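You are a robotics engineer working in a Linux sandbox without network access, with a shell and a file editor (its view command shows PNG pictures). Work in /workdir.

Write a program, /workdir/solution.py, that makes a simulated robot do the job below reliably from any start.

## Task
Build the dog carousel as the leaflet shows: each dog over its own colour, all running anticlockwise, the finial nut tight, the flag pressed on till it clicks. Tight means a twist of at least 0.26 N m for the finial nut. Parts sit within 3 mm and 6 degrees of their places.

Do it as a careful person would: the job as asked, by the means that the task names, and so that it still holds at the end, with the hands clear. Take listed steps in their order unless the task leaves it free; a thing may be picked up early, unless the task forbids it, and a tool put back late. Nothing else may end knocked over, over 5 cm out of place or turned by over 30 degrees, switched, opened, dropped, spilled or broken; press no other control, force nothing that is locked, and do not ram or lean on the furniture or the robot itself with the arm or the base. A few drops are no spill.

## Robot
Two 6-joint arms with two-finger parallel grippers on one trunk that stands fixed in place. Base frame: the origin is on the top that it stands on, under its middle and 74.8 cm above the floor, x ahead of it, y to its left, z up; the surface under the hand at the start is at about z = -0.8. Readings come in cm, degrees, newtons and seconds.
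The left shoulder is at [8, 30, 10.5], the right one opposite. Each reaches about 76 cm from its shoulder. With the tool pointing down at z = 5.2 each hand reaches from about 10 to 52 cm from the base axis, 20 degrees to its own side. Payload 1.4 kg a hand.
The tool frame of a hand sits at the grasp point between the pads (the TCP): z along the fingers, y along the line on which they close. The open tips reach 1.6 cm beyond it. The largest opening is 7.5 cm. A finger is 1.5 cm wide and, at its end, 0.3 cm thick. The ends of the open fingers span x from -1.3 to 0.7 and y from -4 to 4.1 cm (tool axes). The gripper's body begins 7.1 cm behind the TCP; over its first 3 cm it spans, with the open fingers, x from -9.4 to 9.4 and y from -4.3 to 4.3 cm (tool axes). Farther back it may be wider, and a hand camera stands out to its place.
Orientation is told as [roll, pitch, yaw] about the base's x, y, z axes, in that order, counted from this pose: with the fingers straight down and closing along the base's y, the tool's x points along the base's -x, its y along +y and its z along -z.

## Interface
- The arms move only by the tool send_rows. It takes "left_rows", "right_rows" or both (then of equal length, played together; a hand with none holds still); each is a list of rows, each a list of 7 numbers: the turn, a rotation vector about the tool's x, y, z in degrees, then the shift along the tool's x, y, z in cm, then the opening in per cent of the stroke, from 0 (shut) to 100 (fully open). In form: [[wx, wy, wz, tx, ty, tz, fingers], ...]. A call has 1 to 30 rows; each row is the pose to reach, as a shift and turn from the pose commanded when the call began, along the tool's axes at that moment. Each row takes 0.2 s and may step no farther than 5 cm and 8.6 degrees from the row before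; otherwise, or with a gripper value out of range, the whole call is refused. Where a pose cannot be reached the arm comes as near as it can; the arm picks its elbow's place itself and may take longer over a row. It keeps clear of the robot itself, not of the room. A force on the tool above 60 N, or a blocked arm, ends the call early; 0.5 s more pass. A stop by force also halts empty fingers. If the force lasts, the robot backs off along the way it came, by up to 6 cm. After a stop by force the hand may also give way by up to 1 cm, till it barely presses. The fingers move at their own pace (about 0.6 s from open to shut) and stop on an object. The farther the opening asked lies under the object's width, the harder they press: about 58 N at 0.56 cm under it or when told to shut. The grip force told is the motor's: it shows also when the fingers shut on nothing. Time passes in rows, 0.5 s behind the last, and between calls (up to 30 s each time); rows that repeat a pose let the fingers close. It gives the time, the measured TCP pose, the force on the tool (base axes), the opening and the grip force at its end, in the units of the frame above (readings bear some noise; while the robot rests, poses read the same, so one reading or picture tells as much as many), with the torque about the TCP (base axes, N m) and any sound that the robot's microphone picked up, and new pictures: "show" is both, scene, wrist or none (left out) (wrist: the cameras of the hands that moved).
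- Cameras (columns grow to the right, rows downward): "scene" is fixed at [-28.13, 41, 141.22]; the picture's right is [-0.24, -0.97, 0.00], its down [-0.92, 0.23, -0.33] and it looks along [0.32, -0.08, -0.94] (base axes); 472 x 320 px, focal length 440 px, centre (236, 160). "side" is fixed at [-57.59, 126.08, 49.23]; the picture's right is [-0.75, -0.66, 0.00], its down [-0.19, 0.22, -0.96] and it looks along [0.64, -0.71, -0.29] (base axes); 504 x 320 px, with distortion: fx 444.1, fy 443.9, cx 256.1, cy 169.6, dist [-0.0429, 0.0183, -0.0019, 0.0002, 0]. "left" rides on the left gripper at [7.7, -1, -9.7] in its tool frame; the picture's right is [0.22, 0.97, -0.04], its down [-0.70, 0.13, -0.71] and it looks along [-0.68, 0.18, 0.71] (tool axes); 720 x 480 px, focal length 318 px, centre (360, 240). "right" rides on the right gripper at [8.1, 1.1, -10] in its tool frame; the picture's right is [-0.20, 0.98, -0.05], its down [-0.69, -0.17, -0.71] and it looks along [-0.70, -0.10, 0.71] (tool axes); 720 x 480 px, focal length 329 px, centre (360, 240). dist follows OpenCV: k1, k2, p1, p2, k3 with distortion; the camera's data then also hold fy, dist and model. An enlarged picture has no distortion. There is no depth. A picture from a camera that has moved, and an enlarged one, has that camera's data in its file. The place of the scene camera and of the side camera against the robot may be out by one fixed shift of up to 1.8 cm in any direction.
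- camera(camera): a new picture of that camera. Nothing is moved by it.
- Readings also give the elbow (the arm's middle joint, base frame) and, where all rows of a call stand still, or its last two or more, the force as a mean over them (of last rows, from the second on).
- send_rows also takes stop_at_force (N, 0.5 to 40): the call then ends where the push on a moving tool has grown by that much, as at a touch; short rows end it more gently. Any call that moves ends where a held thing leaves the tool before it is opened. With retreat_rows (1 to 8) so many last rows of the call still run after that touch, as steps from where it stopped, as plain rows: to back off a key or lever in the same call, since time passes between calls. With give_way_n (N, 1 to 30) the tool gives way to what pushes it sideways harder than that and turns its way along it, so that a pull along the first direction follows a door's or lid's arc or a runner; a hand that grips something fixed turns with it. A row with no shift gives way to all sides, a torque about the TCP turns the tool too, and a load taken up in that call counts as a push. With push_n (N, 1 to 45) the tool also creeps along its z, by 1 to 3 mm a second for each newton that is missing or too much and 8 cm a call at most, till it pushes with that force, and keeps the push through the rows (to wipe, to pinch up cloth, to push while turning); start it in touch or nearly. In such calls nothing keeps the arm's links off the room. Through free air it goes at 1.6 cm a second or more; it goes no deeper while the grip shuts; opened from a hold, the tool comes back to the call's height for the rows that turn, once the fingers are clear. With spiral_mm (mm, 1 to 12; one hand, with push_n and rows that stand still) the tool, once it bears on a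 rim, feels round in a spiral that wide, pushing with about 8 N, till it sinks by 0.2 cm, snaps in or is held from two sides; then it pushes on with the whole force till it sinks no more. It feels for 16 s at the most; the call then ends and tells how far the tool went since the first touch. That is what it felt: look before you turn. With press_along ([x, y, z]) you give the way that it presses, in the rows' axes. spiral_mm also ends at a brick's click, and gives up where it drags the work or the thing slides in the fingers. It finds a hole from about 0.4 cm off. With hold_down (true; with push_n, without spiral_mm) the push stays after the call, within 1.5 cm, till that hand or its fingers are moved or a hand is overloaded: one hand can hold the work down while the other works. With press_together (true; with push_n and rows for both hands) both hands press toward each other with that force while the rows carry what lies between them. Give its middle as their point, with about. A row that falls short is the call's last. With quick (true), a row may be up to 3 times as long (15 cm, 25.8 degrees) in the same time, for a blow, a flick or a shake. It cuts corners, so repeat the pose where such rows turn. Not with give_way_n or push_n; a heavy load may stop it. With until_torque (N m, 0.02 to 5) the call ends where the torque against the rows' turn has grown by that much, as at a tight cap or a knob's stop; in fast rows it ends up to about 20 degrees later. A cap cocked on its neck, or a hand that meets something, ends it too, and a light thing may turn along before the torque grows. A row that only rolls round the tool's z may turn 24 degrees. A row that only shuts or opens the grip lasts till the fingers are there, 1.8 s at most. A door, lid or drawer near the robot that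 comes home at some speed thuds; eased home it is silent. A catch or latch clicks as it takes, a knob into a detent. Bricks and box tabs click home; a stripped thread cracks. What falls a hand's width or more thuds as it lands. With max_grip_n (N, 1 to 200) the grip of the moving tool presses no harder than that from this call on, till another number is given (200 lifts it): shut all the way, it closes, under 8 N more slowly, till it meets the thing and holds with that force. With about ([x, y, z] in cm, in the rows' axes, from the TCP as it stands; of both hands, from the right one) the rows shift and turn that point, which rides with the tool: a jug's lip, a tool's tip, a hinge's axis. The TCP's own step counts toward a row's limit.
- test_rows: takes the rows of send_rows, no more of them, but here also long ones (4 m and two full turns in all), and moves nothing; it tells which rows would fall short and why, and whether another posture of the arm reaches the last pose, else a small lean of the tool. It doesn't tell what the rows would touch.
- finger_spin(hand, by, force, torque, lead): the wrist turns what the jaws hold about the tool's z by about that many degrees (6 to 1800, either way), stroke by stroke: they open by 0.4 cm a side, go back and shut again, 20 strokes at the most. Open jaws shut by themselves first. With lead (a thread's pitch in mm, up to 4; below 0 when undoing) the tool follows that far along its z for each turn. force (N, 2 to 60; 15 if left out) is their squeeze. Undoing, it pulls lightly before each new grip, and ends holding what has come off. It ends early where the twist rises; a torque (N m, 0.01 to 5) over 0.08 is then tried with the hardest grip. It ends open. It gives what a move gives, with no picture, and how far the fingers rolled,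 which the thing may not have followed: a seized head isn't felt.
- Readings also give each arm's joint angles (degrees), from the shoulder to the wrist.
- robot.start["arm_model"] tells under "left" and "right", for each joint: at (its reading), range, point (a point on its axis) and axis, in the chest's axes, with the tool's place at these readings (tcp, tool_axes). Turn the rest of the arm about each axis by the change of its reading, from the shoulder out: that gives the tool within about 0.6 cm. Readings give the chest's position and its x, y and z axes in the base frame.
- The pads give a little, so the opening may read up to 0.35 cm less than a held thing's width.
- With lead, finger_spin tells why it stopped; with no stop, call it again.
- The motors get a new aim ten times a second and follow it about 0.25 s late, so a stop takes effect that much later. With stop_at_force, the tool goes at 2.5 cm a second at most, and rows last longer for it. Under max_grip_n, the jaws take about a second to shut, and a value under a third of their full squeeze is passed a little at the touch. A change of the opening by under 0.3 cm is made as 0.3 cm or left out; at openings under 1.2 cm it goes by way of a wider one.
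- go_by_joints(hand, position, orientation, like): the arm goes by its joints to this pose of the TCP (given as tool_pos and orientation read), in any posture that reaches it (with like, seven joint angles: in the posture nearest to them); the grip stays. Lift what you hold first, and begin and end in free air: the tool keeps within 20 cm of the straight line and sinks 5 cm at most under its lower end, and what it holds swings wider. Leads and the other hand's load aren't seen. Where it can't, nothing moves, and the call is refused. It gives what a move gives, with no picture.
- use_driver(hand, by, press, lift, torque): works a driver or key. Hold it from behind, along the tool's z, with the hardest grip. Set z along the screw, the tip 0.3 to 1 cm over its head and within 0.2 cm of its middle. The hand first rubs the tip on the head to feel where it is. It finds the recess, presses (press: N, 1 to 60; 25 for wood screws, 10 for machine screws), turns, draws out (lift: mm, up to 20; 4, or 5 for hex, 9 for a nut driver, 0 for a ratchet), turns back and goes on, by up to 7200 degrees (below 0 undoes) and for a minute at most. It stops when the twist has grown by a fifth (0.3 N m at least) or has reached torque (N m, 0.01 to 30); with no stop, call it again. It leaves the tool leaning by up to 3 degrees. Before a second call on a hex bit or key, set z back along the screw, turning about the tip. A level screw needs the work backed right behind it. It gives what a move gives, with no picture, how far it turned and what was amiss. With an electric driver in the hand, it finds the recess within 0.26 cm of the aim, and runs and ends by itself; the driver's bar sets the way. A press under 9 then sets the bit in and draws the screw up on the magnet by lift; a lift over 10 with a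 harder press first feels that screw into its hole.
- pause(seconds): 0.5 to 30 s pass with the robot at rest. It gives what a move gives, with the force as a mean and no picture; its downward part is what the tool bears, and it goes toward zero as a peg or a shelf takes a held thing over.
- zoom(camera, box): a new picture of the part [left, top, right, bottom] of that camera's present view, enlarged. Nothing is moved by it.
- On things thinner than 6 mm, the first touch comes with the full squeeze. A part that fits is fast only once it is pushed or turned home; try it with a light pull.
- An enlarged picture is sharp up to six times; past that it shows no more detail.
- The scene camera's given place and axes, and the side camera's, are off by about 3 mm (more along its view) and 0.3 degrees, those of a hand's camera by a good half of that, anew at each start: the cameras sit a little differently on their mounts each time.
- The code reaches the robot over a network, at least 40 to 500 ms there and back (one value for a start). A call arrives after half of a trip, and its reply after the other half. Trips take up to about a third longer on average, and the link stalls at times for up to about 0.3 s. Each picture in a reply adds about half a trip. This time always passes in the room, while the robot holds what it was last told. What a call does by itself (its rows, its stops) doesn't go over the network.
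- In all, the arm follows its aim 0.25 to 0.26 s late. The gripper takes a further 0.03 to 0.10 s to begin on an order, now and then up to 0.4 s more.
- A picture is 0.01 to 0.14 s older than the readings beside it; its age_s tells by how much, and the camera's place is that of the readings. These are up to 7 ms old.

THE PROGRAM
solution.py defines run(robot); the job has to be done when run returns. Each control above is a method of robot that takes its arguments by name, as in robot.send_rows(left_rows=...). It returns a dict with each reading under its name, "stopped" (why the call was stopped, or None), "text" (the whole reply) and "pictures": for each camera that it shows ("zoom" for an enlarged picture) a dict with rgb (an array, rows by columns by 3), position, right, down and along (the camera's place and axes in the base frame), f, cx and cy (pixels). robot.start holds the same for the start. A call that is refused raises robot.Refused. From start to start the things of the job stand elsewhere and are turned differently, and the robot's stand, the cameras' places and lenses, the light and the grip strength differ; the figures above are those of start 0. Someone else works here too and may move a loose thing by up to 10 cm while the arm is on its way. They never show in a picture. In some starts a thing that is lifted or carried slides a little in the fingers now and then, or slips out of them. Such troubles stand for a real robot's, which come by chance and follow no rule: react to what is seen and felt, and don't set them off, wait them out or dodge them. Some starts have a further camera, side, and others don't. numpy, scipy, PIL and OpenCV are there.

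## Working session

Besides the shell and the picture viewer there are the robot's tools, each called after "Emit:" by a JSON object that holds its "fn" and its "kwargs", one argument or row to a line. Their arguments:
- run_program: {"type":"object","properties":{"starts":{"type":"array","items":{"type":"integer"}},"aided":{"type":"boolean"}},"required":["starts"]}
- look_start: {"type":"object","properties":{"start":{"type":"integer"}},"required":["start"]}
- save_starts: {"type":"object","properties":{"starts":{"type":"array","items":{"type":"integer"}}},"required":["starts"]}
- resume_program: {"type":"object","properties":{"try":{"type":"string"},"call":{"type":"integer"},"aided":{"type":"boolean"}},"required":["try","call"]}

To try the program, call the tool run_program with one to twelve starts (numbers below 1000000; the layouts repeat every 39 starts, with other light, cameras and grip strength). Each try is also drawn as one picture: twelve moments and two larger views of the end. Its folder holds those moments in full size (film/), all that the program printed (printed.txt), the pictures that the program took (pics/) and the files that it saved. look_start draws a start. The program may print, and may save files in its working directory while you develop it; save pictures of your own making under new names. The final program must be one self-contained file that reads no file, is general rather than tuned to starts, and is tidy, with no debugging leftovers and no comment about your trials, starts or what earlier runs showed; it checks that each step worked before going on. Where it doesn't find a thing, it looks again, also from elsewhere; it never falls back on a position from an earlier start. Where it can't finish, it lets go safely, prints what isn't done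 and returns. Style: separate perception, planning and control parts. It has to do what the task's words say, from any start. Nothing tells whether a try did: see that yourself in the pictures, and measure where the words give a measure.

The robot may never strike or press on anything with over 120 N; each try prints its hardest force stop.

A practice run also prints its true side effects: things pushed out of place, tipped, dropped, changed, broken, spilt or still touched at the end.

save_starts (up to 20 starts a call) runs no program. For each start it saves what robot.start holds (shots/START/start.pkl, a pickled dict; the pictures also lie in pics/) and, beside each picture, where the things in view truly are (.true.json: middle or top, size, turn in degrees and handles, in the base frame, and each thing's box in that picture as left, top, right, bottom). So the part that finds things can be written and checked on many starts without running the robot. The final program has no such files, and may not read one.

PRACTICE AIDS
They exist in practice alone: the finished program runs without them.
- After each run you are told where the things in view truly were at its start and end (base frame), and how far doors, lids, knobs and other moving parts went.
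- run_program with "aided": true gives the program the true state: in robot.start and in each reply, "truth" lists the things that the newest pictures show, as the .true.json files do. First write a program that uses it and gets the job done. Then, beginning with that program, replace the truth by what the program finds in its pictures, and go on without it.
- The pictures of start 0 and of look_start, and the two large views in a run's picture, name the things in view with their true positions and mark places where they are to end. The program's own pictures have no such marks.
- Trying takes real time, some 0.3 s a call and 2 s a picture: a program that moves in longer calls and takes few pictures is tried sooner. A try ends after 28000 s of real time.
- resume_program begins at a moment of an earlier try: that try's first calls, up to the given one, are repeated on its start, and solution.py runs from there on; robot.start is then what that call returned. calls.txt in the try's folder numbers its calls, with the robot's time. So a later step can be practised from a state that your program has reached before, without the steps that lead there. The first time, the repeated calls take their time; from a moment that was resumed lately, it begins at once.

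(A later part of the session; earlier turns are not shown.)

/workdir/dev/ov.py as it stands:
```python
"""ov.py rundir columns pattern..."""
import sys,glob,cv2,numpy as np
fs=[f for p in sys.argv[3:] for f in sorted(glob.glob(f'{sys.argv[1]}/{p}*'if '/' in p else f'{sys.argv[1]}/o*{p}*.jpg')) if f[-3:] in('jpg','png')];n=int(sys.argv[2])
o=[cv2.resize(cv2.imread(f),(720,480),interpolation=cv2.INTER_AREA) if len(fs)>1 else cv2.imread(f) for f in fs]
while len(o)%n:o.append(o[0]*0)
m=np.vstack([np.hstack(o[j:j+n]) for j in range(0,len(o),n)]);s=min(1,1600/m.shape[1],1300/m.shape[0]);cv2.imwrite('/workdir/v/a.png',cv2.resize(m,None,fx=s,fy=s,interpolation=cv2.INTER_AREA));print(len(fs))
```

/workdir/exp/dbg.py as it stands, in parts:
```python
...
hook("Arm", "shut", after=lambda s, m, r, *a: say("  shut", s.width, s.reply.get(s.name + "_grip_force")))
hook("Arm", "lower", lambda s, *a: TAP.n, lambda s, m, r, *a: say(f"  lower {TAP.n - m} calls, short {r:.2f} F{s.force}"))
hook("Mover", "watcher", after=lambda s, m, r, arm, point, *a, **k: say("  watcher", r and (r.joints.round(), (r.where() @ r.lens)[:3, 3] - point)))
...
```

Emit:
{"fn": "run_program", "kwargs": {
  "starts": [0,1,2,3,4,5],
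  "aided": true
}}

```text
start 0: the program ran to its end; ended at 676 s after 467 calls; force stops 0; side effects: carousel pole is still touched; picture: runs/030_start0/film.png
truly, at the start (base frame, cm): carousel deck middle [39.6, 40.5, 8.5], turned -150.0 degrees; column foot middle [20.2, 19.9, -0.3], turned -13.0 degrees; carousel column middle [4.9, 50.2, 3.8], turned -80.0 degrees; carousel ceiling middle [41.4, 16.4, 0.8], turned 115.0 degrees; striped carousel roof middle [37.2, 64.5, 1.6], turned -91.0 degrees; carousel pole middle [22.2, 62.0, 5.4], turned 103.0 degrees; red card dog middle [17.3, 32.1, 0.7], turned 112.0 degrees; carousel pole middle [21.2, 58.5, 5.4], turned 50.0 degrees; orange card dog middle [7.2, 45.3, 0.7], turned -101.0 degrees; carousel pole middle [20.2, 55.0, 5.4], turned -60.0 degrees; yellow card dog middle [21.7, 38.2, 0.7], turned -113.0 degrees; carousel pole middle [25.7, 61.0, 5.4], turned -168.0 degrees; green card dog middle [27.0, 19.1, 0.7], turned -7.0 degrees; carousel pole middle [24.7, 57.5, 5.4], turned -171.0 degrees; blue card dog middle [34.4, 29.9, 0.7], turned -5.0 degrees; carousel pole middle [23.7, 54.0, 5.4], turned 144.0 degrees
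truly, at the end (base frame, cm): carousel deck middle [39.6, 40.5, 8.5], turned -150.0 degrees; column foot middle [39.6, 40.5, 1.8], turned 7.0 degrees; carousel column middle [39.6, 40.5, 6.9], turned 145.0 degrees; carousel ceiling middle [41.4, 16.4, 0.8], turned 115.0 degrees; striped carousel roof middle [37.2, 64.5, 1.6], turned -91.0 degrees; carousel pole middle [42.4, 45.2, 5.5], turned 69.0 degrees; red card dog middle [17.3, 32.1, 0.7], turned 112.0 degrees; carousel pole middle [36.9, 45.2, 6.1], turned 66.0 degrees; orange card dog middle [7.2, 45.3, 0.7], turned -101.0 degrees; carousel pole middle [20.2, 54.7, 5.4], turned -60.0 degrees; yellow card dog middle [21.7, 38.2, 0.7], turned -113.0 degrees; carousel pole middle [45.1, 40.5, 5.5], turned 146.0 degrees; green card dog middle [27.0, 19.1, 0.7], turned -7.0 degrees; carousel pole middle [42.3, 35.8, 5.5], turned 148.0 degrees; blue card dog middle [34.4, 29.9, 0.7], turned -5.0 degrees; carousel pole middle [23.7, 53.8, 5.4], turned 145.0 degrees
~~~~~~~~~~~~~~~~~~~~~~~~~~~~~~~~^^^^^^^^^^^^
  File "solution.py", line 2622, in seat
    depth = creep - arm.lower(shifted(entry, -creep * up), give=0.8)
                    ~~~~~~~~~^^^^^^^^^^^^^^^^^^^^^^^^^^^^^^^^^^^^^^^
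  File "solution.py", line 2806, in g
    m = before(s, *a, **k) if before else None
        ~~~~~~^^^^^^^^^^^^
TypeError: <lambda>() got an unexpected keyword argument 'give'

calls 467 wall 590 cpu 80

start 1: the program ran to its end; ended at 2348 s after 1653 calls; force stops 0; side effects: none; picture: runs/030_start1/film.png
truly, at the start (base frame, cm): carousel deck middle [32.3, 48.5, 9.0], turned -98.0 degrees; column foot middle [10.2, 64.8, 0.3], turned 146.0 degrees; carousel column middle [26.4, 74.4, 4.4], turned 21.0 degrees; carousel ceiling middle [38.0, 67.9, 1.3], turned -95.0 degrees; striped carousel roof middle [37.8, 27.1, 2.1], turned -123.0 degrees; carousel pole middle [16.7, 68.9, 5.9], turned 147.0 degrees; red card dog middle [20.1, 32.5, 1.2], turned 167.0 degrees; carousel pole middle [16.3, 65.4, 5.9], turned -154.0 degrees; orange card dog middle [4.8, 51.7, 1.2], turned 130.0 degrees; carousel pole middle [16.0, 61.8, 5.9], turned -107.0 degrees; yellow card dog middle [19.4, 41.5, 1.2], turned 102.0 degrees; carousel pole middle [20.3, 68.6, 5.9], turned -31.0 degrees; green card dog middle [13.0, 14.6, 1.2], turned -133.0 degrees; carousel pole middle [19.9, 65.0, 5.9], turned -45.0 degrees; blue card dog middle [14.3, 52.4, 1.2], turned 106.0 degrees; carousel pole middle [19.6, 61.4, 5.9], turned 123.0 degrees
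truly, at the end (base frame, cm): carousel deck middle [32.4, 48.4, 9.0], turned -97.0 degrees; column foot middle [32.3, 48.3, 2.4], turned 139.0 degrees; carousel column middle [32.3, 48.4, 7.4], turned -18.0 degrees; carousel ceiling middle [32.3, 48.4, 12.3], turned -103.0 degrees; striped carousel roof middle [32.3, 48.4, 14.7], turned -85.0 degrees; carousel pole middle [34.7, 43.5, 6.0], turned 53.0 degrees; red card dog middle [27.0, 48.9, 4.8], turned -97.0 degrees; carousel pole middle [29.3, 43.9, 6.0], turned 171.0 degrees; orange card dog middle [29.4, 43.8, 4.8], turned -41.0 degrees; carousel pole middle [35.4, 52.8, 6.0], turned -135.0 degrees; yellow card dog middle [34.8, 43.5, 4.8], turned 22.0 degrees; carousel pole middle [30.0, 53.2, 6.0], turned -3.0 degrees; green card dog middle [37.8, 48.1, 4.8], turned 81.0 degrees; carousel pole middle [27.0, 49.0, 6.0], turned 148.0 degrees; blue card dog middle [35.3, 52.9, 4.8], turned 145.0 degrees; carousel pole middle [37.8, 47.9, 6.0], turned 44.0 degrees
The carousel is built.
calls 1653 wall 3032 cpu 312

start 2: the program ran to its end; ended at 3858 s after 2294 calls; force stops 0; side effects: none; picture: runs/030_start2/film.png
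truly, at the start (base frame, cm): carousel deck middle [31.5, 4.7, 8.7], turned 96.0 degrees; column foot middle [9.4, 10.2, -0.4], turned 53.0 degrees; carousel column middle [21.4, 38.2, 3.9], turned -102.0 degrees; carousel ceiling middle [32.6, -16.2, 0.7], turned -75.0 degrees; striped carousel roof middle [42.6, 25.2, 1.6], turned -79.0 degrees; carousel pole middle [22.1, 21.7, 5.5], turned 140.0 degrees; red card dog middle [19.7, -5.4, 0.6], turned 1.0 degrees; carousel pole middle [21.5, 18.0, 5.5], turned -18.0 degrees; orange card dog middle [29.2, 24.9, 0.6], turned 129.0 degrees; carousel pole middle [20.8, 14.3, 5.5], turned -163.0 degrees; yellow card dog middle [13.5, 4.4, 0.6], turned 61.0 degrees; carousel pole middle [25.8, 21.1, 5.5], turned -177.0 degrees; green card dog middle [46.1, -6.5, 0.6], turned 165.0 degrees; carousel pole middle [25.2, 17.4, 5.5], turned -66.0 degrees; blue card dog middle [20.4, -16.0, 0.6], turned 107.0 degrees; carousel pole middle [24.5, 13.7, 5.5], turned 118.0 degrees
truly, at the end (base frame, cm): carousel deck middle [31.6, 5.5, 8.7], turned 84.0 degrees; column foot middle [31.6, 5.5, 1.8], turned -12.0 degrees; carousel column middle [31.6, 5.5, 7.0], turned 87.0 degrees; carousel ceiling middle [31.6, 5.5, 12.2], turned -66.0 degrees; striped carousel roof middle [31.6, 5.5, 14.6], turned -130.0 degrees; carousel pole middle [29.0, 10.5, 5.6], turned 157.0 degrees; red card dog middle [37.2, 5.3, 4.3], turned 84.0 degrees; carousel pole middle [26.0, 5.8, 5.6], turned -76.0 degrees; orange card dog middle [34.5, 10.3, 4.3], turned 142.0 degrees; carousel pole middle [37.3, 5.2, 5.6], turned -160.0 degrees; yellow card dog middle [28.9, 10.5, 4.3], turned -157.0 degrees; carousel pole middle [34.7, 10.3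, 5.6], turned -144.0 degrees; green card dog middle [26.0, 5.7, 4.3], turned -96.0 degrees; carousel pole middle [28.5, 0.8, 5.6], turned -94.0 degrees; blue card dog middle [28.6, 0.7, 4.3], turned -37.0 degrees; carousel pole middle [34.1, 0.6, 5.6], turned 111.0 degrees
Trying again: the nut is not where it was
Trying again: the nut is not to be found
Trying again: the nut is not to be found
Trying again: the nut is not to be found
Trying again: the nut is not to be found
Trying again: the nut is not to be found
Trying again: the nut is not to be found
Trying again: the nut is not to be found
Trying again: the nut is not to be found
Trying again: the nut is not to be found
Trying again: the nut is not to be found
Giving up: the nut could not be mounted
Not done: nut, flag
calls 2294 wall 3264 cpu 382

start 3: the program ran to its end; ended at 1379 s after 1129 calls; force stops 0; side effects: carousel roof is still touched; picture: runs/030_start3/film.png
truly, at the start (base frame, cm): carousel deck middle [40.9, 51.7, 9.0], turned -114.0 degrees; column foot middle [20.3, 54.2, 0.1], turned -52.0 degrees; carousel column middle [8.1, 60.7, 4.3], turned -130.0 degrees; carousel ceiling middle [52.1, 73.1, 1.1], turned 10.0 degrees; striped carousel roof middle [49.0, 27.4, 2.0], turned -95.0 degrees; carousel pole middle [37.5, 72.9, 5.8], turned 15.0 degrees; red card dog middle [22.3, 45.4, 1.0], turned 10.0 degrees; carousel pole middle [37.5, 69.2, 5.8], turned 158.0 degrees; orange card dog middle [28.8, 26.8, 1.0], turned 113.0 degrees; carousel pole middle [37.5, 65.5, 5.8], turned 178.0 degrees; yellow card dog middle [51.5, 44.0, 1.0], turned -63.0 degrees; carousel pole middle [41.2, 72.9, 5.8], turned 8.0 degrees; green card dog middle [40.1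, 34.6, 1.0], turned 91.0 degrees; carousel pole middle [41.2, 69.2, 5.8], turned 151.0 degrees; blue card dog middle [34.4, 31.0, 1.0], turned 101.0 degrees; carousel pole middle [41.2, 65.5, 5.8], turned -110.0 degrees
truly, at the end (base frame, cm): carousel deck middle [40.9, 51.7, 9.0], turned -114.0 degrees; column foot middle [40.9, 51.7, 2.2], turned -31.0 degrees; carousel column middle [40.9, 51.7, 7.4], turned 179.0 degrees; carousel ceiling middle [40.9, 51.7, 12.4], turned 2.0 degrees; striped carousel roof middle [41.1, 52.4, 19.3], turned -58.0 degrees; carousel pole middle [35.8, 53.9, 5.9], turned -24.0 degrees; red card dog middle [35.7, 53.8, 4.7], turned -114.0 degrees; carousel pole middle [40.0, 57.2, 5.9], turned 102.0 degrees; orange card dog middle [36.6, 48.3, 4.7], turned -53.0 degrees; carousel pole middle [45.2, 55.2, 5.9], turned 170.0 degrees; yellow card dog middle [41.7, 46.2, 4.7], turned 6.0 degrees; carousel pole middle [36.4, 48.4, 5.9], turned 1.0 degrees; green card dog middle [46.1, 49.7, 4.7], turned 66.0 degrees; carousel pole middle [41.6, 46.2, 5.9], turned 126.0 degrees; blue card dog middle [45.1, 55.3, 4.7], turned 126.0 degrees; carousel pole middle [46.0, 49.5, 5.9], turned -104.0 degrees
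Trying again: something has been moved
~~~~~~~~~~~~~~~~~~~~~~~~~~~~~~~~^^^^^^^^^^^^
  File "solution.py", line 2622, in seat
    depth = creep - arm.lower(shifted(entry, -creep * up), give=0.8)
                    ~~~~~~~~~^^^^^^^^^^^^^^^^^^^^^^^^^^^^^^^^^^^^^^^
  File "solution.py", line 2806, in g
    m = before(s, *a, **k) if before else None
        ~~~~~~^^^^^^^^^^^^
TypeError: <lambda>() got an unexpected keyword argument 'give'

calls 1129 wall 1345 cpu 179

start 4: the program ran to its end; ended at 834 s after 551 calls; force stops 0; side effects: carousel blue dog is still touched; picture: runs/030_start4/film.png
truly, at the start (base frame, cm): carousel deck middle [40.1, -4.0, 8.6], turned 104.0 degrees; column foot middle [27.1, -18.1, -0.3], turned 100.0 degrees; carousel column middle [24.8, -5.1, 3.9], turned -79.0 degrees; carousel ceiling middle [47.1, 14.7, 0.8], turned -83.0 degrees; striped carousel roof middle [43.0, -23.0, 1.6], turned -105.0 degrees; carousel pole middle [35.6, 24.0, 5.4], turned 24.0 degrees; red card dog middle [33.4, -14.0, 0.7], turned -134.0 degrees; carousel pole middle [33.4, 21.0, 5.4], turned -169.0 degrees; orange card dog middle [15.6, 11.5, 0.7], turned -26.0 degrees; carousel pole middle [31.3, 18.0, 5.4], turned -33.0 degrees; yellow card dog middle [23.5, -27.8, 0.7], turned 18.0 degrees; carousel pole middle [38.6, 21.8, 5.4], turned -19.0 degrees; green card dog middle [12.3, 2.2, 0.7], turned 85.0 degrees; carousel pole middle [36.4, 18.8, 5.4], turned 83.0 degrees; blue card dog middle [15.6, -9.9, 0.7], turned 48.0 degrees; carousel pole middle [34.2, 15.9, 5.4], turned -89.0 degrees
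truly, at the end (base frame, cm): carousel deck middle [40.1, -4.0, 8.6], turned 104.0 degrees; column foot middle [40.1, -4.0, 1.8], turned 54.0 degrees; carousel column middle [40.2, -4.0, 7.0], turned -95.0 degrees; carousel ceiling middle [47.1, 14.7, 0.8], turned -83.0 degrees; striped carousel roof middle [43.0, -23.0, 1.6], turned -105.0 degrees; carousel pole middle [41.7, 1.3, 5.5], turned 29.0 degrees; red card dog middle [33.4, -14.0, 0.7], turned -134.0 degrees; carousel pole middle [38.6, -9.3, 5.5], turned -43.0 degrees; orange card dog middle [15.6, 11.5, 0.7], turned -26.0 degrees; carousel pole middle [34.8, -5.2, 5.5], turned -72.0 degrees; yellow card dog middle [23.5, -27.8, 0.7], turned 18.0 degrees; carousel pole middle [45.5, -2.7, 5.5], turned -74.0 degrees; green card dog middle [12.3, 2.2, 0.7], turned 85.0 degrees; carousel pole middle [43.9, -7.9, 5.5], turned 72.0 degrees; blue card dog middle [38.8, -9.4, 11.3], turned -16.0 degrees; carousel pole middle [36.3, 0.1, 5.5], turned -144.0 degrees
~~~~~~~~~~~~~~~~~~~~~~~~~~~~~~~~^^^^^^^^^^^^
  File "solution.py", line 2622, in seat
    depth = creep - arm.lower(shifted(entry, -creep * up), give=0.8)
                    ~~~~~~~~~^^^^^^^^^^^^^^^^^^^^^^^^^^^^^^^^^^^^^^^
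  File "solution.py", line 2806, in g
    m = before(s, *a, **k) if before else None
        ~~~~~~^^^^^^^^^^^^
TypeError: <lambda>() got an unexpected keyword argument 'give'

calls 551 wall 777 cpu 103

start 5: the program ran to its end; ended at 1961 s after 1470 calls; force stops 0; side effects: none; picture: runs/030_start5/film.png
truly, at the start (base frame, cm): carousel deck middle [32.9, 3.6, 8.5], turned -109.0 degrees; column foot middle [5.6, 15.7, -0.2], turned 30.0 degrees; carousel column middle [30.8, 18.4, 3.9], turned -37.0 degrees; carousel ceiling middle [44.2, 19.5, 0.9], turned -86.0 degrees; striped carousel roof middle [38.4, -12.9, 1.7], turned -111.0 degrees; red card dog middle [33.1, -22.2, 0.8], turned 173.0 degrees; orange card dog middle [9.2, -11.5, 0.8], turned -69.0 degrees; yellow card dog middle [22.7, 11.9, 0.8], turned 148.0 degrees; carousel pole middle [28.8, 27.1, 5.4], turned -169.0 degrees; green card dog middle [41.8, -4.1, 0.8], turned -50.0 degrees; carousel pole middle [26.9, 24.1, 5.4], turned 100.0 degrees; blue card dog middle [21.3, 2.7, 0.8], turned 62.0 degrees; carousel pole middle [24.9, 21.0, 5.4], turned -143.0 degrees; purple card dog middle [17.8, -7.5, 0.8], turned -132.0 degrees; finial nut middle [13.8, -1.4, 0.6], turned -5.0 degrees; carousel flag middle [33.9, 24.9, -0.1], turned -110.0 degrees
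truly, at the end (base frame, cm): carousel deck middle [32.4, 4.1, 8.5], turned -124.0 degrees; column foot middle [32.4, 4.2, 1.9], turned -48.0 degrees; carousel column middle [32.4, 4.2, 6.9], turned -63.0 degrees; carousel ceiling middle [32.4, 4.2, 11.9], turned -134.0 degrees; striped carousel roof middle [32.4, 4.2, 14.2], turned -144.0 degrees; carousel pole middle [32.0, -1.3, 5.5], turned 127.0 degrees; carousel pole middle [32.5, 9.6, 5.5], turned -132.0 degrees; orange card dog middle [27.7, 1.4, 4.3], turned -65.0 degrees; carousel pole middle [27.8, 6.9, 5.5], turned -154.0 degrees; yellow card dog middle [32.2, -1.2, 4.3], turned -3.0 degrees; carousel pole middle [37.0, 1.3, 5.5], turned 161.0 degrees; green card dog middle [37.1, 1.4, 4.3], turned 58.0 degrees; carousel pole middle [37.1, 6.7, 5.5], turned 69.0 degrees; blue card dog middle [37.1, 6.9, 4.3], turned 116.0 degrees; carousel pole middle [27.6, 1.5, 5.5], turned 141.0 degrees; purple card dog middle [32.4, 9.6, 4.3], turned 172.0 degrees
The carousel is built.
calls 1470 wall 2387 cpu 272
```

```bash
cd /workdir && sed -i 's/hook("Arm", "lower", lambda s, \*a: TAP.n, lambda s, m, r, \*a:/hook("Arm", "lower", lambda s, *a, **k: TAP.n, lambda s, m, r, *a, **k:/' exp/dbg.py; for s in 1 5; do echo == $s; grep -E "plan (nut|flag)|heard|!!" runs/030_start$s/log.txt | cut -c1-150; n=$(grep -n "ADVANCE flag" runs/030_start$s/log.txt | head -1 | cut -d: -f1); sed -n "$((n-16)),$((n-1))p" runs/030_start$s/log.txt | cut -c1-130; grep -A1 "heard: snap" runs/030_start$s/log.txt | tail -1; done; grep -A12 "ADVANCE nut" runs/030_start2/log.txt | head -24 | cut -c1-170
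```

```text
== 1
[650 785s c106] !! TROUBLE the left arm cannot reach so far
[655 792s c107] !! TROUBLE the right arm was stopped: out of reach
[1084 1320s c174] plan nut [11.67 50.26  0.4 ]y0 left w2.6 lean28 q[ -83.   -4.  135.   59.   64. -102.] drop0.0 c1.9 
[1128 1420s c182] plan nut [33.19 47.96 18.31]y7 left w2.6 lean28 q[-27.   2.  88.  73. 109.  34.] drop0.0 c0.6 
[1529 2833s c297] plan flag [27.99 61.27  1.19]y51t90.0 left w1.5 lean34 q[ -61.   34.   87.   71.   59. -104.] drop0.0 c2.9 RELAY [27.57 60.33  1.19]
[1562 2867s c300] plan flag [27.46 60.34  1.19]y132t90.0 left w1.5 lean2 q[-52.  41.  74.  72.  92. -12.] drop0.0 c1.2 
[1608 2938s c306] plan flag [33.34 47.86 19.34]y122t0.8 left w0.6 lean40 q[-21.  -2.  90.  72. 124.  47.] drop0.0 c1.8 
[1646 3018s c312]   > send_rows heard: snap
[1512 2771s c295]   press 16 F[ 4.   0.5 17.9] T[ 0.18 -0.39  0.11] err[ 0.29  0.02 -0.29 -0.24] 
[1513 2774s c295]   press 16 F[ 3.5  0.4 17.7] T[ 0.   -0.21  0.2 ] err[ 0.54  0.03 -0.3  -0.24] 
[1514 2778s c295]   press 16 F[ 0.7 -1.  15.1] T[ 0.39 -0.13  0.19] err[ 0.64 -0.03 -0.32 -0.26] 
[1515 2781s c295]   press 16 F[ 1.7 -0.2 16. ] T[ 0.22 -0.56  0.18] err[ 0.72 -0.02 -0.3  -0.25] 
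[1516 2785s c295]   press 16 F[ 2.8 -1.  17.6] T[ 0.29 -0.15  0.16] err[ 0.46 -0.02 -0.3  -0.24] 
[1517 2788s c295]   press 16 F[ 2.9 -0.2 16.7] T[-0.02 -0.2   0.07] err[ 0.46 -0.   -0.34 -0.26] 
[1518 2793s c295]   press 16 F[ 5.1  1.5 18.6] T[ 0.   -0.01  0.17] err[ 0.4   0.   -0.35 -0.25] 
[1519 2796s c295]   press 16 F[ 2.2 -0.2 16.2] T[ 0.09 -0.48  0.13] err[ 0.63 -0.02 -0.36 -0.26] 
[1520 2800s c295]   press 16 F[ 2.2 -0.1 16.5] T[ 0.25 -0.38  0.13] err[ 0.48 -0.03 -0.35 -0.22] 
[1521 2804s c295]   press 16 F[ 0.7 -1.  15.2] T[ 0.01 -0.23  0.15] err[ 0.44 -0.04 -0.37 -0.23] 
[1522 2808s c295]   press 16 F[ 1.8 -1.6 14.4] T[-0.02 -0.25  0.23] err[ 0.17 -0.03 -0.37 -0.23] 
[1523 2811s c295]   press 16 F[ 2.3  0.1 16.5] T[ 0.21 -0.35  0.14] err[ 0.68 -0.03 -0.36 -0.23] 
[1524 2815s c295]   press 16 F[ 3.8 -0.3 17.5] T[ 0.32 -0.14  0.48] err[ 1.73 -0.   -0.36 -0.22] 
[1525 2818s c295]   press 16 F[ 3.4 -1.1 17.3] T[ 0.27 -0.03  0.44] err[ 2.13 -0.01 -0.36 -0.22] 
[1526 2822s c295]   press 16 F[ 2.9 -0.8 17.5] T[ 0.13 -0.29  0.48] err[ 2.48 -0.04 -0.37 -0.23] 
[1527 2828s c295]   press 0 F[ 1.  -0.6  1.8] T[ 0.19  0.31 -0.02] err[0.4  0.13 0.18 0.17] 
[1646 3018s c312]   press 39 F[-0.6  2.2 33.7] T[ 0.27 -1.02  0.05] err[-0.96  0.08 -0.62 -1.14] 
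== 5
[132 189s c36]   > send_rows heard: thud
[778 967s c141] !! TROUBLE the left arm was stopped: out of reach
[1011 1273s c171] plan nut [14.29 -2.11  0.4 ]y0 left w2.6 lean28 q[ 75.   0. 133.  20.  89.   1.] drop0.0 c1.3 
[1062 1361s c179] plan nut [33.22  3.28 18.21]y-19 left w2.6 lean28 q[ 48.  11.  78.  71. 108.  42.] drop0.0 c0.4 
[1376 2244s c261] plan flag [36.48 24.16  1.19]y-109t90.0 left w1.5 lean28 q[  7.  -4. 137.  21.  83.  -9.] drop0.0 c1.9 
[1429 2321s c267] plan flag [32.74  3.44 19.43]y96t0.4 left w0.6 lean35 q[ 38.   3.  83.  64.  71. -25.] drop0.0 c0.9 
[1462 2375s c272]   > send_rows heard: snap
[1354 2195s c257]   > send_rows stopped in row 12 (left hand): the torque grew by the amount asked; the commanded pose is now the 
[1354 2195s c257]   press 9 F[ 7.4 -4.3  6.3] T[ 0.22  0.09 -0.1 ] err[ 2.65  0.17  0.05 -0.05] stopped in row 12 (left hand): the
[1358 2204s c259]   _refit deck 0.48 n1557 g1 p2 d[ 0.    0.   -7.82  0.08  0.05  0.  ] hand[-0.1   0.04  0.05]
[1358 2205s c260]   inspect nut 0.76 n93 g1 p2 d[-0.02  0.02 -0.   -0.    0.   -0.02] seat[179.92   0.09]
[1363 2210s c260]   shut 2.58 56.3
[1364 2215s c260]   press 16 F[ 1.  -1.5 15.1] T[ 0.09 -0.12 -0.06] err[-0.24 -0.2   0.08 -0.3 ] 
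[1365 2218s c260]   press 16 F[ 1.5 -7.1 18.1] T[ 0.55 -0.12  0.46] err[ 1.3  -0.18  0.09 -0.29] 
[1366 2220s c260]   press 16 F[-0.2 -3.7 16.6] T[ 0.34 -0.19  0.41] err[ 1.3  -0.23  0.14 -0.31] 
[1367 2222s c260]   press 16 F[-0.4 -3.9 15.9] T[ 0.11 -0.4   0.43] err[ 1.7  -0.23  0.12 -0.31] 
[1368 2225s c260]   press 16 F[ 0.1 -4.4 17.3] T[ 0.38 -0.12  0.43] err[ 1.51 -0.26  0.17 -0.31] 
[1369 2227s c260]   press 16 F[-0.5 -4.5 17.4] T[ 0.52 -0.24  0.36] err[ 1.36 -0.31  0.18 -0.32] 
[1370 2229s c260]   press 16 F[-3.4 -1.8 13.8] T[ 0.31 -0.27  0.42] err[ 1.66 -0.38  0.24 -0.35] 
[1371 2232s c260]   press 16 F[-3.3 -0.3 12.9] T[ 0.3  -0.28  0.44] err[ 1.81 -0.4   0.26 -0.36] 
[1372 2234s c260]   press 16 F[-0.4 -3.5 16.2] T[ 0.4  -0.13  0.44] err[ 1.83 -0.37  0.25 -0.32] 
[1373 2236s c260]   press 16 F[-1.8 -1.2 15.2] T[ 0.18 -0.21  0.52] err[ 2.27 -0.4   0.26 -0.35] 
[1374 2240s c260]   press 0 F[-2.   2.9  0.5] T[0.17 0.07 0.03] err[ 0.38  0.14 -0.06  0.26] 
[1462 2375s c272]   press 9 F[-3.   0.9  3.7] T[0.01 0.01 0.06] err[ 0.01 -0.07  0.07 -0.29] 
[960 1224s c167] == ADVANCE nut 
[960 1225s c168] plan nut [42.99 -2.2   0.4 ]y0 right w2.7 lean40 q[ 26.  49.  63.  74.  48. -97.] drop0.0 c3.8 
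[965 1233s c168]   _refit nut 0.96 n76 g1 p1 d[0.   0.   0.   0.01 0.   0.  ] hand[-0.   -0.   -0.02]
[970 1236s c169]   _refit nut 0.88 n85 g1 p1 d[0.   0.   0.   0.   0.01 0.  ] hand[-0.   -0.   -0.07]
[977 1240s c169]   shut 2.67 43.0
[982 1252s c169]   watcher (array([ 85., -40.,  93.,  83.,  98.,  16.]), array([-28.81,  23.58,  13.14]))
[984 1255s c171]   measure nut 0.80 n124 g1 p2 d[ 1.52 -0.64 -0.01  0.04  0.02 -0.26] deck 245/293[ 0.    0.34 -0.01] hand[ 0.04  0.09 -0.09]
[990 1261s c172]   measure nut 0.73 n124 g1 p2 d[ 0.21 -0.2  -0.01 -0.01 -0.01  0.01] deck 237/285[0.03 0.01 0.02] hand[ 0.28  0.03 -0.11]
[1003 1286s c173]   lower 11 calls, short 0.60 F[ 1.  -0.4  1.3]
[1004 1290s c173]   press 9 F[ 2.8  2.5 10. ] T[-0.12 -0.14  0.09] err[ 0.51  0.04 -0.19 -0.2 ] 
[1005 1305s c173]   press 9 F[-1.6 -6.2  5.2] T[ 0.19 -0.29  0.03] err[ 0.28 -0.18 -0.16 -0.11] 
[1006 1309s c173]   press 0 F[-0.7  0.7  0.3] T[ 0.06 -0.07 -0.03] err[-0.17  0.13 -0.03  0.15] 
[1010 1315s c174]   _refit deck 0.73 n1340 g1 p2 d[ 0.    0.   -0.49  0.01 -0.07  0.  ] hand[ 0.18  0.17 -0.06]
--
[1010 1316s c174] == ADVANCE nut deck
[1010 1317s c175] plan nut [32.41  4.57 18.96]y-114 left w2.7 lean28 q[ 52.   8.  80.  67. 111.  33.] drop0.0 c0.8 
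[1015 1324s c175]   watcher (array([ 11., -15., 108.,  48.,  53., -56.]), array([ -1.15, -32.79,   3.95]))
[1017 1330s c177]   _refit deck 0.64 n1330 g1 p2 d[ 0.    0.   -0.32 -0.29  0.08  0.  ] hand[-0.04 -0.16  0.  ]
[1017 1330s c177]   inspect nut 0.81 n141 g1 p2 d[-0.02  0.01 -0.    0.01  0.03  0.  ] seat[-119.86    0.67]
[1021 1335s c179]   _refit deck 0.65 n1406 g1 p2 d[ 0.    0.    0.07 -0.08 -0.06  0.  ] hand[-0.04 -0.08 -0.06]
[1021 1335s c180]   inspect nut 0.89 n144 g1 p2 d[-0.04 -0.08  0.    0.   -0.    0.  ] seat[-119.86    0.68]
[1028 1343s c180]   shut 2.67 43.4
[1029 1346s c180]   press 9 F[ 1.7 -3.3 10.3] T[0.18 0.12 0.07] err[ 0.14 -0.06 -0.03 -0.18] 
[1030 1360s c180]   press 9 F[-5.8  2.5  2.4] T[-0.13 -0.24  0.06] err[-0.69 -0.07 -0.08 -0.24] 
```

```bash
cd /workdir && grep -B14 -A3 "heard: snap" runs/030_start1/log.txt | cut -c1-120; grep -B14 -A8 -m1 "LOSE" runs/030_start2/log.txt | cut -c1-150; grep -h "out of reach" runs/030_start*/log.txt | cut -c1-220
```

```text
[1620 2956s c311]   inspect flag 0.71 n149 g1 p2 d[-0.09 -0.3  -0.41  0.01  0.    0.  ] seat[-51.35   0.12]
[1633 2975s c312]   lower 7 calls, short 0.24 F[ 2.3 -0.8  3.3]
[1634 2978s c312]   press 3 F[1.9 0.8 5.1] T[-0.01  0.02 -0.07] err[-0.31  0.06 -0.17 -0.04] 
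[1635 2982s c312]   press 6 F[1.3 0.3 5.3] T[ 0.09 -0.09  0.05] err[-0.3   0.08 -0.16 -0.11] 
[1636 2985s c312]   press 9 F[1.2 2.1 9.2] T[ 0.05 -0.14 -0.01] err[-0.51  0.12 -0.27 -0.18] 
[1637 2989s c312]   press 12 F[ 2.   0.7 13.2] T[ 0.08 -0.13 -0.02] err[-0.43  0.09 -0.26 -0.24] 
[1638 2993s c312]   press 15 F[ 0.2  0.5 13.7] T[ 0.1  -0.31 -0.04] err[-0.61  0.04 -0.38 -0.3 ] 
[1639 2996s c312]   press 18 F[ 1.5  1.4 18.1] T[ 0.06 -0.32 -0.04] err[-0.52  0.05 -0.42 -0.34] 
[1640 2999s c312]   press 21 F[ 2.8  0.6 20.2] T[ 0.12 -0.4   0.05] err[-0.69 -0.04 -0.43 -0.66] 
[1641 3002s c312]   press 24 F[ 0.8  2.8 22.5] T[ 0.17 -0.39 -0.02] err[-0.82  0.09 -0.48 -0.9 ] 
[1642 3005s c312]   press 27 F[ 1.4  1.6 23.9] T[ 0.16 -0.58  0.01] err[-0.75  0.05 -0.47 -0.92] 
[1643 3008s c312]   press 30 F[ 3.6  2.4 27.8] T[ 0.1  -0.64 -0.01] err[-0.76  0.06 -0.53 -0.97] 
[1644 3012s c312]   press 33 F[ 1.5  2.7 29. ] T[ 0.28 -0.73  0.04] err[-0.77  0.08 -0.57 -1.  ] 
[1645 3015s c312]   press 36 F[-0.2  1.3 29.5] T[ 0.44 -0.8   0.1 ] err[-0.78  0.07 -0.54 -1.05] 
[1646 3018s c312]   > send_rows heard: snap
[1646 3018s c312]   press 39 F[-0.6  2.2 33.7] T[ 0.27 -1.02  0.05] err[-0.96  0.08 -0.62 -1.14] 
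[1647 3025s c312]   press 0 F[-2.9 -0.7  1.4] T[ 0.1  -0.2   0.06] err[ 0.54 -0.04  0.47  0.96] 
[1653 3031s c312] END
[1275 2047s c241]   _refit deck 0.59 n1463 g1 p2 d[ 0.    0.   -0.26  0.    0.04  0.  ] hand[ 0.05 -0.01 -0.03]
[1275 2048s c242]   inspect nut 0.80 n122 g1 p2 d[ 0.02  0.05 -0.    0.   -0.   -0.02] seat[-119.86    0.08]
[1280 2054s c242]   shut 2.67 43.2
[1281 2057s c242]   press 9 F[ 0.  -4.1  9.6] T[-0.05  0.01  0.07] err[ 0.45 -0.09 -0.06 -0.18] 
[1282 2074s c242]   press 9 F[-5.9  3.1  1.9] T[-0.3  -0.16  0.07] err[-0.14 -0.06  0.05 -0.25] 
[1283 2077s c242]   press 0 F[ 4.4 -4.   6.6] T[ 0.17 -0.07  0.11] err[-0.21  0.1  -0.1   0.14] 
[1287 2083s c244]   _refit deck 0.59 n1460 g1 p2 d[ 0.    0.   -0.53  0.    0.05  0.  ] hand[ 0.05 -0.02 -0.03]
[1287 2084s c245]   inspect nut 0.81 n122 g1 p2 d[-0.01  0.06  0.   -0.    0.01 -0.  ] seat[-119.86    0.07]
[1290 2089s c245]   shut 2.67 41.7
[1291 2093s c245]   press 9 F[-1.6 -2.9  9.5] T[-0.14 -0.09  0.07] err[ 0.71 -0.17 -0.11 -0.12] 
[1292 2110s c245]   press 9 F[-6.9  2.6  3.7] T[-0.16 -0.21  0.07] err[-0.14 -0.07  0.12 -0.18] 
[1293 2113s c245]   press 0 F[ 2.1 -1.6  1.3] T[-0.05 -0.05  0.08] err[ 0.01  0.08 -0.06  0.17] 
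[1297 2119s c247]   _refit deck 0.60 n1464 g1 p2 d[ 0.    0.   -0.37  0.01  0.05  0.  ] hand[ 0.05 -0.02 -0.01]
[1297 2120s c248]   inspect nut 0.26 n122 g1 p2 d[ 0.01  0.01 -0.   -0.    0.    0.2 ] seat[-119.86    0.27]
[1297 2120s c248] !! LOSE nut aim sure
[1297 2120s c248] !! TROUBLE the nut is not where it was
[1299 2122s c248] == ADVANCE nut 
[1311 2130s c249]   find nut None
[1323 2136s c250]   find nut None
[1327 2141s c251]   find nut None
[1330 2144s c251]   find nut None
[1333 2149s c251]   find nut None
[1336 2153s c251]   find nut None
[654 792s c107]   > send_rows right hand out of reach, approached as far as the arm can: row 2 (row 2: the arm would meet the robot's body; short by 1.9 cm and 3.0 degrees)
[655 792s c107] !! TROUBLE the right arm was stopped: out of reach
[1379 2210s c258]   > send_rows right hand out of reach, approached as far as the arm can: row 26 (row 26: the arm would meet the robot's body; short by 0.6 cm and 1.0 degrees)
[1380 2211s c258] !! TROUBLE the right arm was stopped: out of reach
[1384 2219s c260]   > send_rows left hand out of reach, approached as far as the arm can: row 6 (row 6: the arm would meet the robot's body; short by 3.9 cm and 5.0 degrees)
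[1385 2220s c260] !! TROUBLE the left arm was stopped: out of reach
[1478 2323s c272]   > send_rows right hand out of reach, approached as far as the arm can: row 27 (row 27: the arm would meet the robot's body; short by 3.6 cm and 6.0 degrees)
[1479 2323s c272] !! TROUBLE the right arm was stopped: out of reach
[1483 2332s c274]   > send_rows left hand out of reach, approached as far as the arm can: row 6 (row 6: the arm would meet the robot's body; short by 3.9 cm and 5.0 degrees)
[1484 2333s c274] !! TROUBLE the left arm was stopped: out of reach
[1577 2444s c285]   > send_rows right hand out of reach, approached as far as the arm can: row 27 (row 27: the arm would meet the robot's body; short by 3.7 cm and 6.0 degrees)
[1578 2444s c285] !! TROUBLE the right arm was stopped: out of reach
[1582 2455s c287]   > send_rows left hand out of reach, approached as far as the arm can: row 5 (row 5: the arm would meet the robot's body; short by 0.6 cm and 1.0 degrees)
[1583 2455s c287] !! TROUBLE the left arm was stopped: out of reach
[1676 2568s c299]   > send_rows right hand out of reach, approached as far as the arm can: row 27 (row 27: the arm would meet the robot's body; short by 3.9 cm and 6.0 degrees)
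[1677 2569s c299] !! TROUBLE the right arm was stopped: out of reach
[1681 2578s c301]   > send_rows left hand out of reach, approached as far as the arm can: row 5 (row 5: the arm would meet the robot's body; short by 0.4 cm and 1.0 degrees)
[1682 2578s c301] !! TROUBLE the left arm was stopped: out of reach
[1775 2684s c312]   > send_rows right hand out of reach, approached as far as the arm can: row 27 (row 27: the arm would meet the robot's body; short by 3.8 cm and 6.0 degrees)
[1776 2684s c312] !! TROUBLE the right arm was stopped: out of reach
[1780 2693s c314]   > send_rows left hand out of reach, approached as far as the arm can: row 5 (row 5: the arm would meet the robot's body; short by 0.4 cm and 1.0 degrees)
[1781 2694s c314] !! TROUBLE the left arm was stopped: out of reach
[1874 2801s c325]   > send_rows right hand out of reach, approached as far as the arm can: row 27 (row 27: the arm would meet the robot's body; short by 3.8 cm and 6.0 degrees)
[1875 2801s c325] !! TROUBLE the right arm was stopped: out of reach
[1879 2811s c328]   > send_rows left hand out of reach, approached as far as the arm can: row 6 (row 6: the arm would meet the robot's body; short by 3.7 cm and 4.0 degrees)
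[1880 2812s c328] !! TROUBLE the left arm was stopped: out of reach
[1973 2920s c340]   > send_rows right hand out of reach, approached as far as the arm can: row 26 (row 26: the arm would meet the robot's body; short by 0.6 cm and 1.0 degrees)
[1974 2921s c340] !! TROUBLE the right arm was stopped: out of reach
[1978 2930s c341]   > send_rows left hand out of reach, approached as far as the arm can: row 6 (row 6: the arm would meet the robot's body; short by 3.7 cm and 4.0 degrees)
[1979 2930s c341] !! TROUBLE the left arm was stopped: out of reach
[2072 3032s c353]   > send_rows right hand out of reach, approached as far as the arm can: row 27 (row 27: the arm would meet the robot's body; short by 3.7 cm and 6.0 degrees)
[2073 3033s c353] !! TROUBLE the right arm was stopped: out of reach
[2077 3041s c355]   > send_rows left hand out of reach, approached as far as the arm can: row 5 (row 5: the arm would meet the robot's body; short by 0.4 cm and 1.0 degrees)
[2078 3041s c355] !! TROUBLE the left arm was stopped: out of reach
[2171 3131s c366]   > send_rows right hand out of reach, approached as far as the arm can: row 26 (row 26: the arm would meet the robot's body; short by 0.4 cm and 1.0 degrees)
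[2172 3132s c366] !! TROUBLE the right arm was stopped: out of reach
[2176 3140s c367]   > send_rows left hand out of reach, approached as far as the arm can: row 5 (row 5: the arm would meet the robot's body; short by 0.4 cm and 1.0 degrees)
[2177 3141s c367] !! TROUBLE the left arm was stopped: out of reach
[2270 3240s c378]   > send_rows right hand out of reach, approached as far as the arm can: row 26 (row 26: the arm would meet the robot's body; short by 0.4 cm and 1.0 degrees)
[2271 3240s c378] !! TROUBLE the right arm was stopped: out of reach
[2275 3248s c380]   > send_rows left hand out of reach, approached as far as the arm can: row 5 (row 5: the arm would meet the robot's body; short by 0.6 cm and 1.0 degrees)
[2276 3248s c380] !! TROUBLE the left arm was stopped: out of reach
[99 154s c33]   > send_rows right hand out of reach, approached as far as the arm can: row 8 (row 8: the arm would meet the other arm; short by 1.0 cm and 0.0 degrees)
[777 966s c141]   > send_rows left hand out of reach, approached as far as the arm can: row 26 (row 26: the arm can't take that pose from this posture; short by 1.7 cm and 5.0 degrees)
[778 967s c141] !! TROUBLE the left arm was stopped: out of reach
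```

```bash
cd /workdir && grep -E "^16(2[5-6]|33|3[89]|4[0-26]) " runs/030_start1/moves.txt | cut -c1-170; python3 dev/ov.py runs/030_start1 2 1620_ins; cp v/a.png v/b.png; python3 dev/ov.py runs/030_start2 2 1287_ins 1297_ins; python3 -c "
import cv2,numpy as np
a=cv2.imread('v/a.png');b=cv2.imread('v/b.png');cv2.imwrite('v/a.png',np.vstack([b,a]))"
```

```text
1625 l 1 at [33.05 47.26 22.43] trail [ 0.29  0.38 -0.17] err [ 0.04 -0.08 -0.01 -0.01 -0.01  0.07] F [-0.7  0.5  1.4] T [-0.07  0.06 -0.01] w 2.43
1626 l 2 at [33.04 47.26 22.43] trail [ 0.3   0.38 -0.17] err  F [ 0.  -0.4 -0.3] T [-0.04  0.05 -0.01] w 0.64
1633 l 1 at [33.12 47.32 22.19] trail [0.18 0.15 0.17] err  F [ 2.3 -0.8  3.3] T [-0.06  0.01  0.03] w 0.64
1638 l 2 at [33.16 46.94 21.89] trail [-2.34 -2.   -3.78] err  F [ 0.2  0.5 13.7] T [ 0.1  -0.31 -0.04] w 0.64
1639 l 2 at [33.17 46.9  21.85] trail [-2.93 -2.51 -4.43] err  F [ 1.5  1.4 18.1] T [ 0.06 -0.32 -0.04] w 0.64
1640 l 2 at [33.08 46.88 21.53] trail [-3.44 -3.04 -4.77] err  F [ 2.8  0.6 20.2] T [ 0.12 -0.4   0.05] w 0.64
1641 l 2 at [33.2  46.83 21.29] trail [-4.18 -3.55 -5.13] err  F [ 0.8  2.8 22.5] T [ 0.17 -0.39 -0.02] w 0.64
1642 l 2 at [33.16 46.84 21.27] trail [-4.78 -4.13 -5.62] err  F [ 1.4  1.6 23.9] T [ 0.16 -0.58  0.01] w 0.64
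1646 l 2 at [33.2  46.69 21.05] trail [-7.43 -6.3  -6.96] err  F [-0.6  2.2 33.7] T [ 0.27 -1.02  0.05] w 0.64
2
4
```

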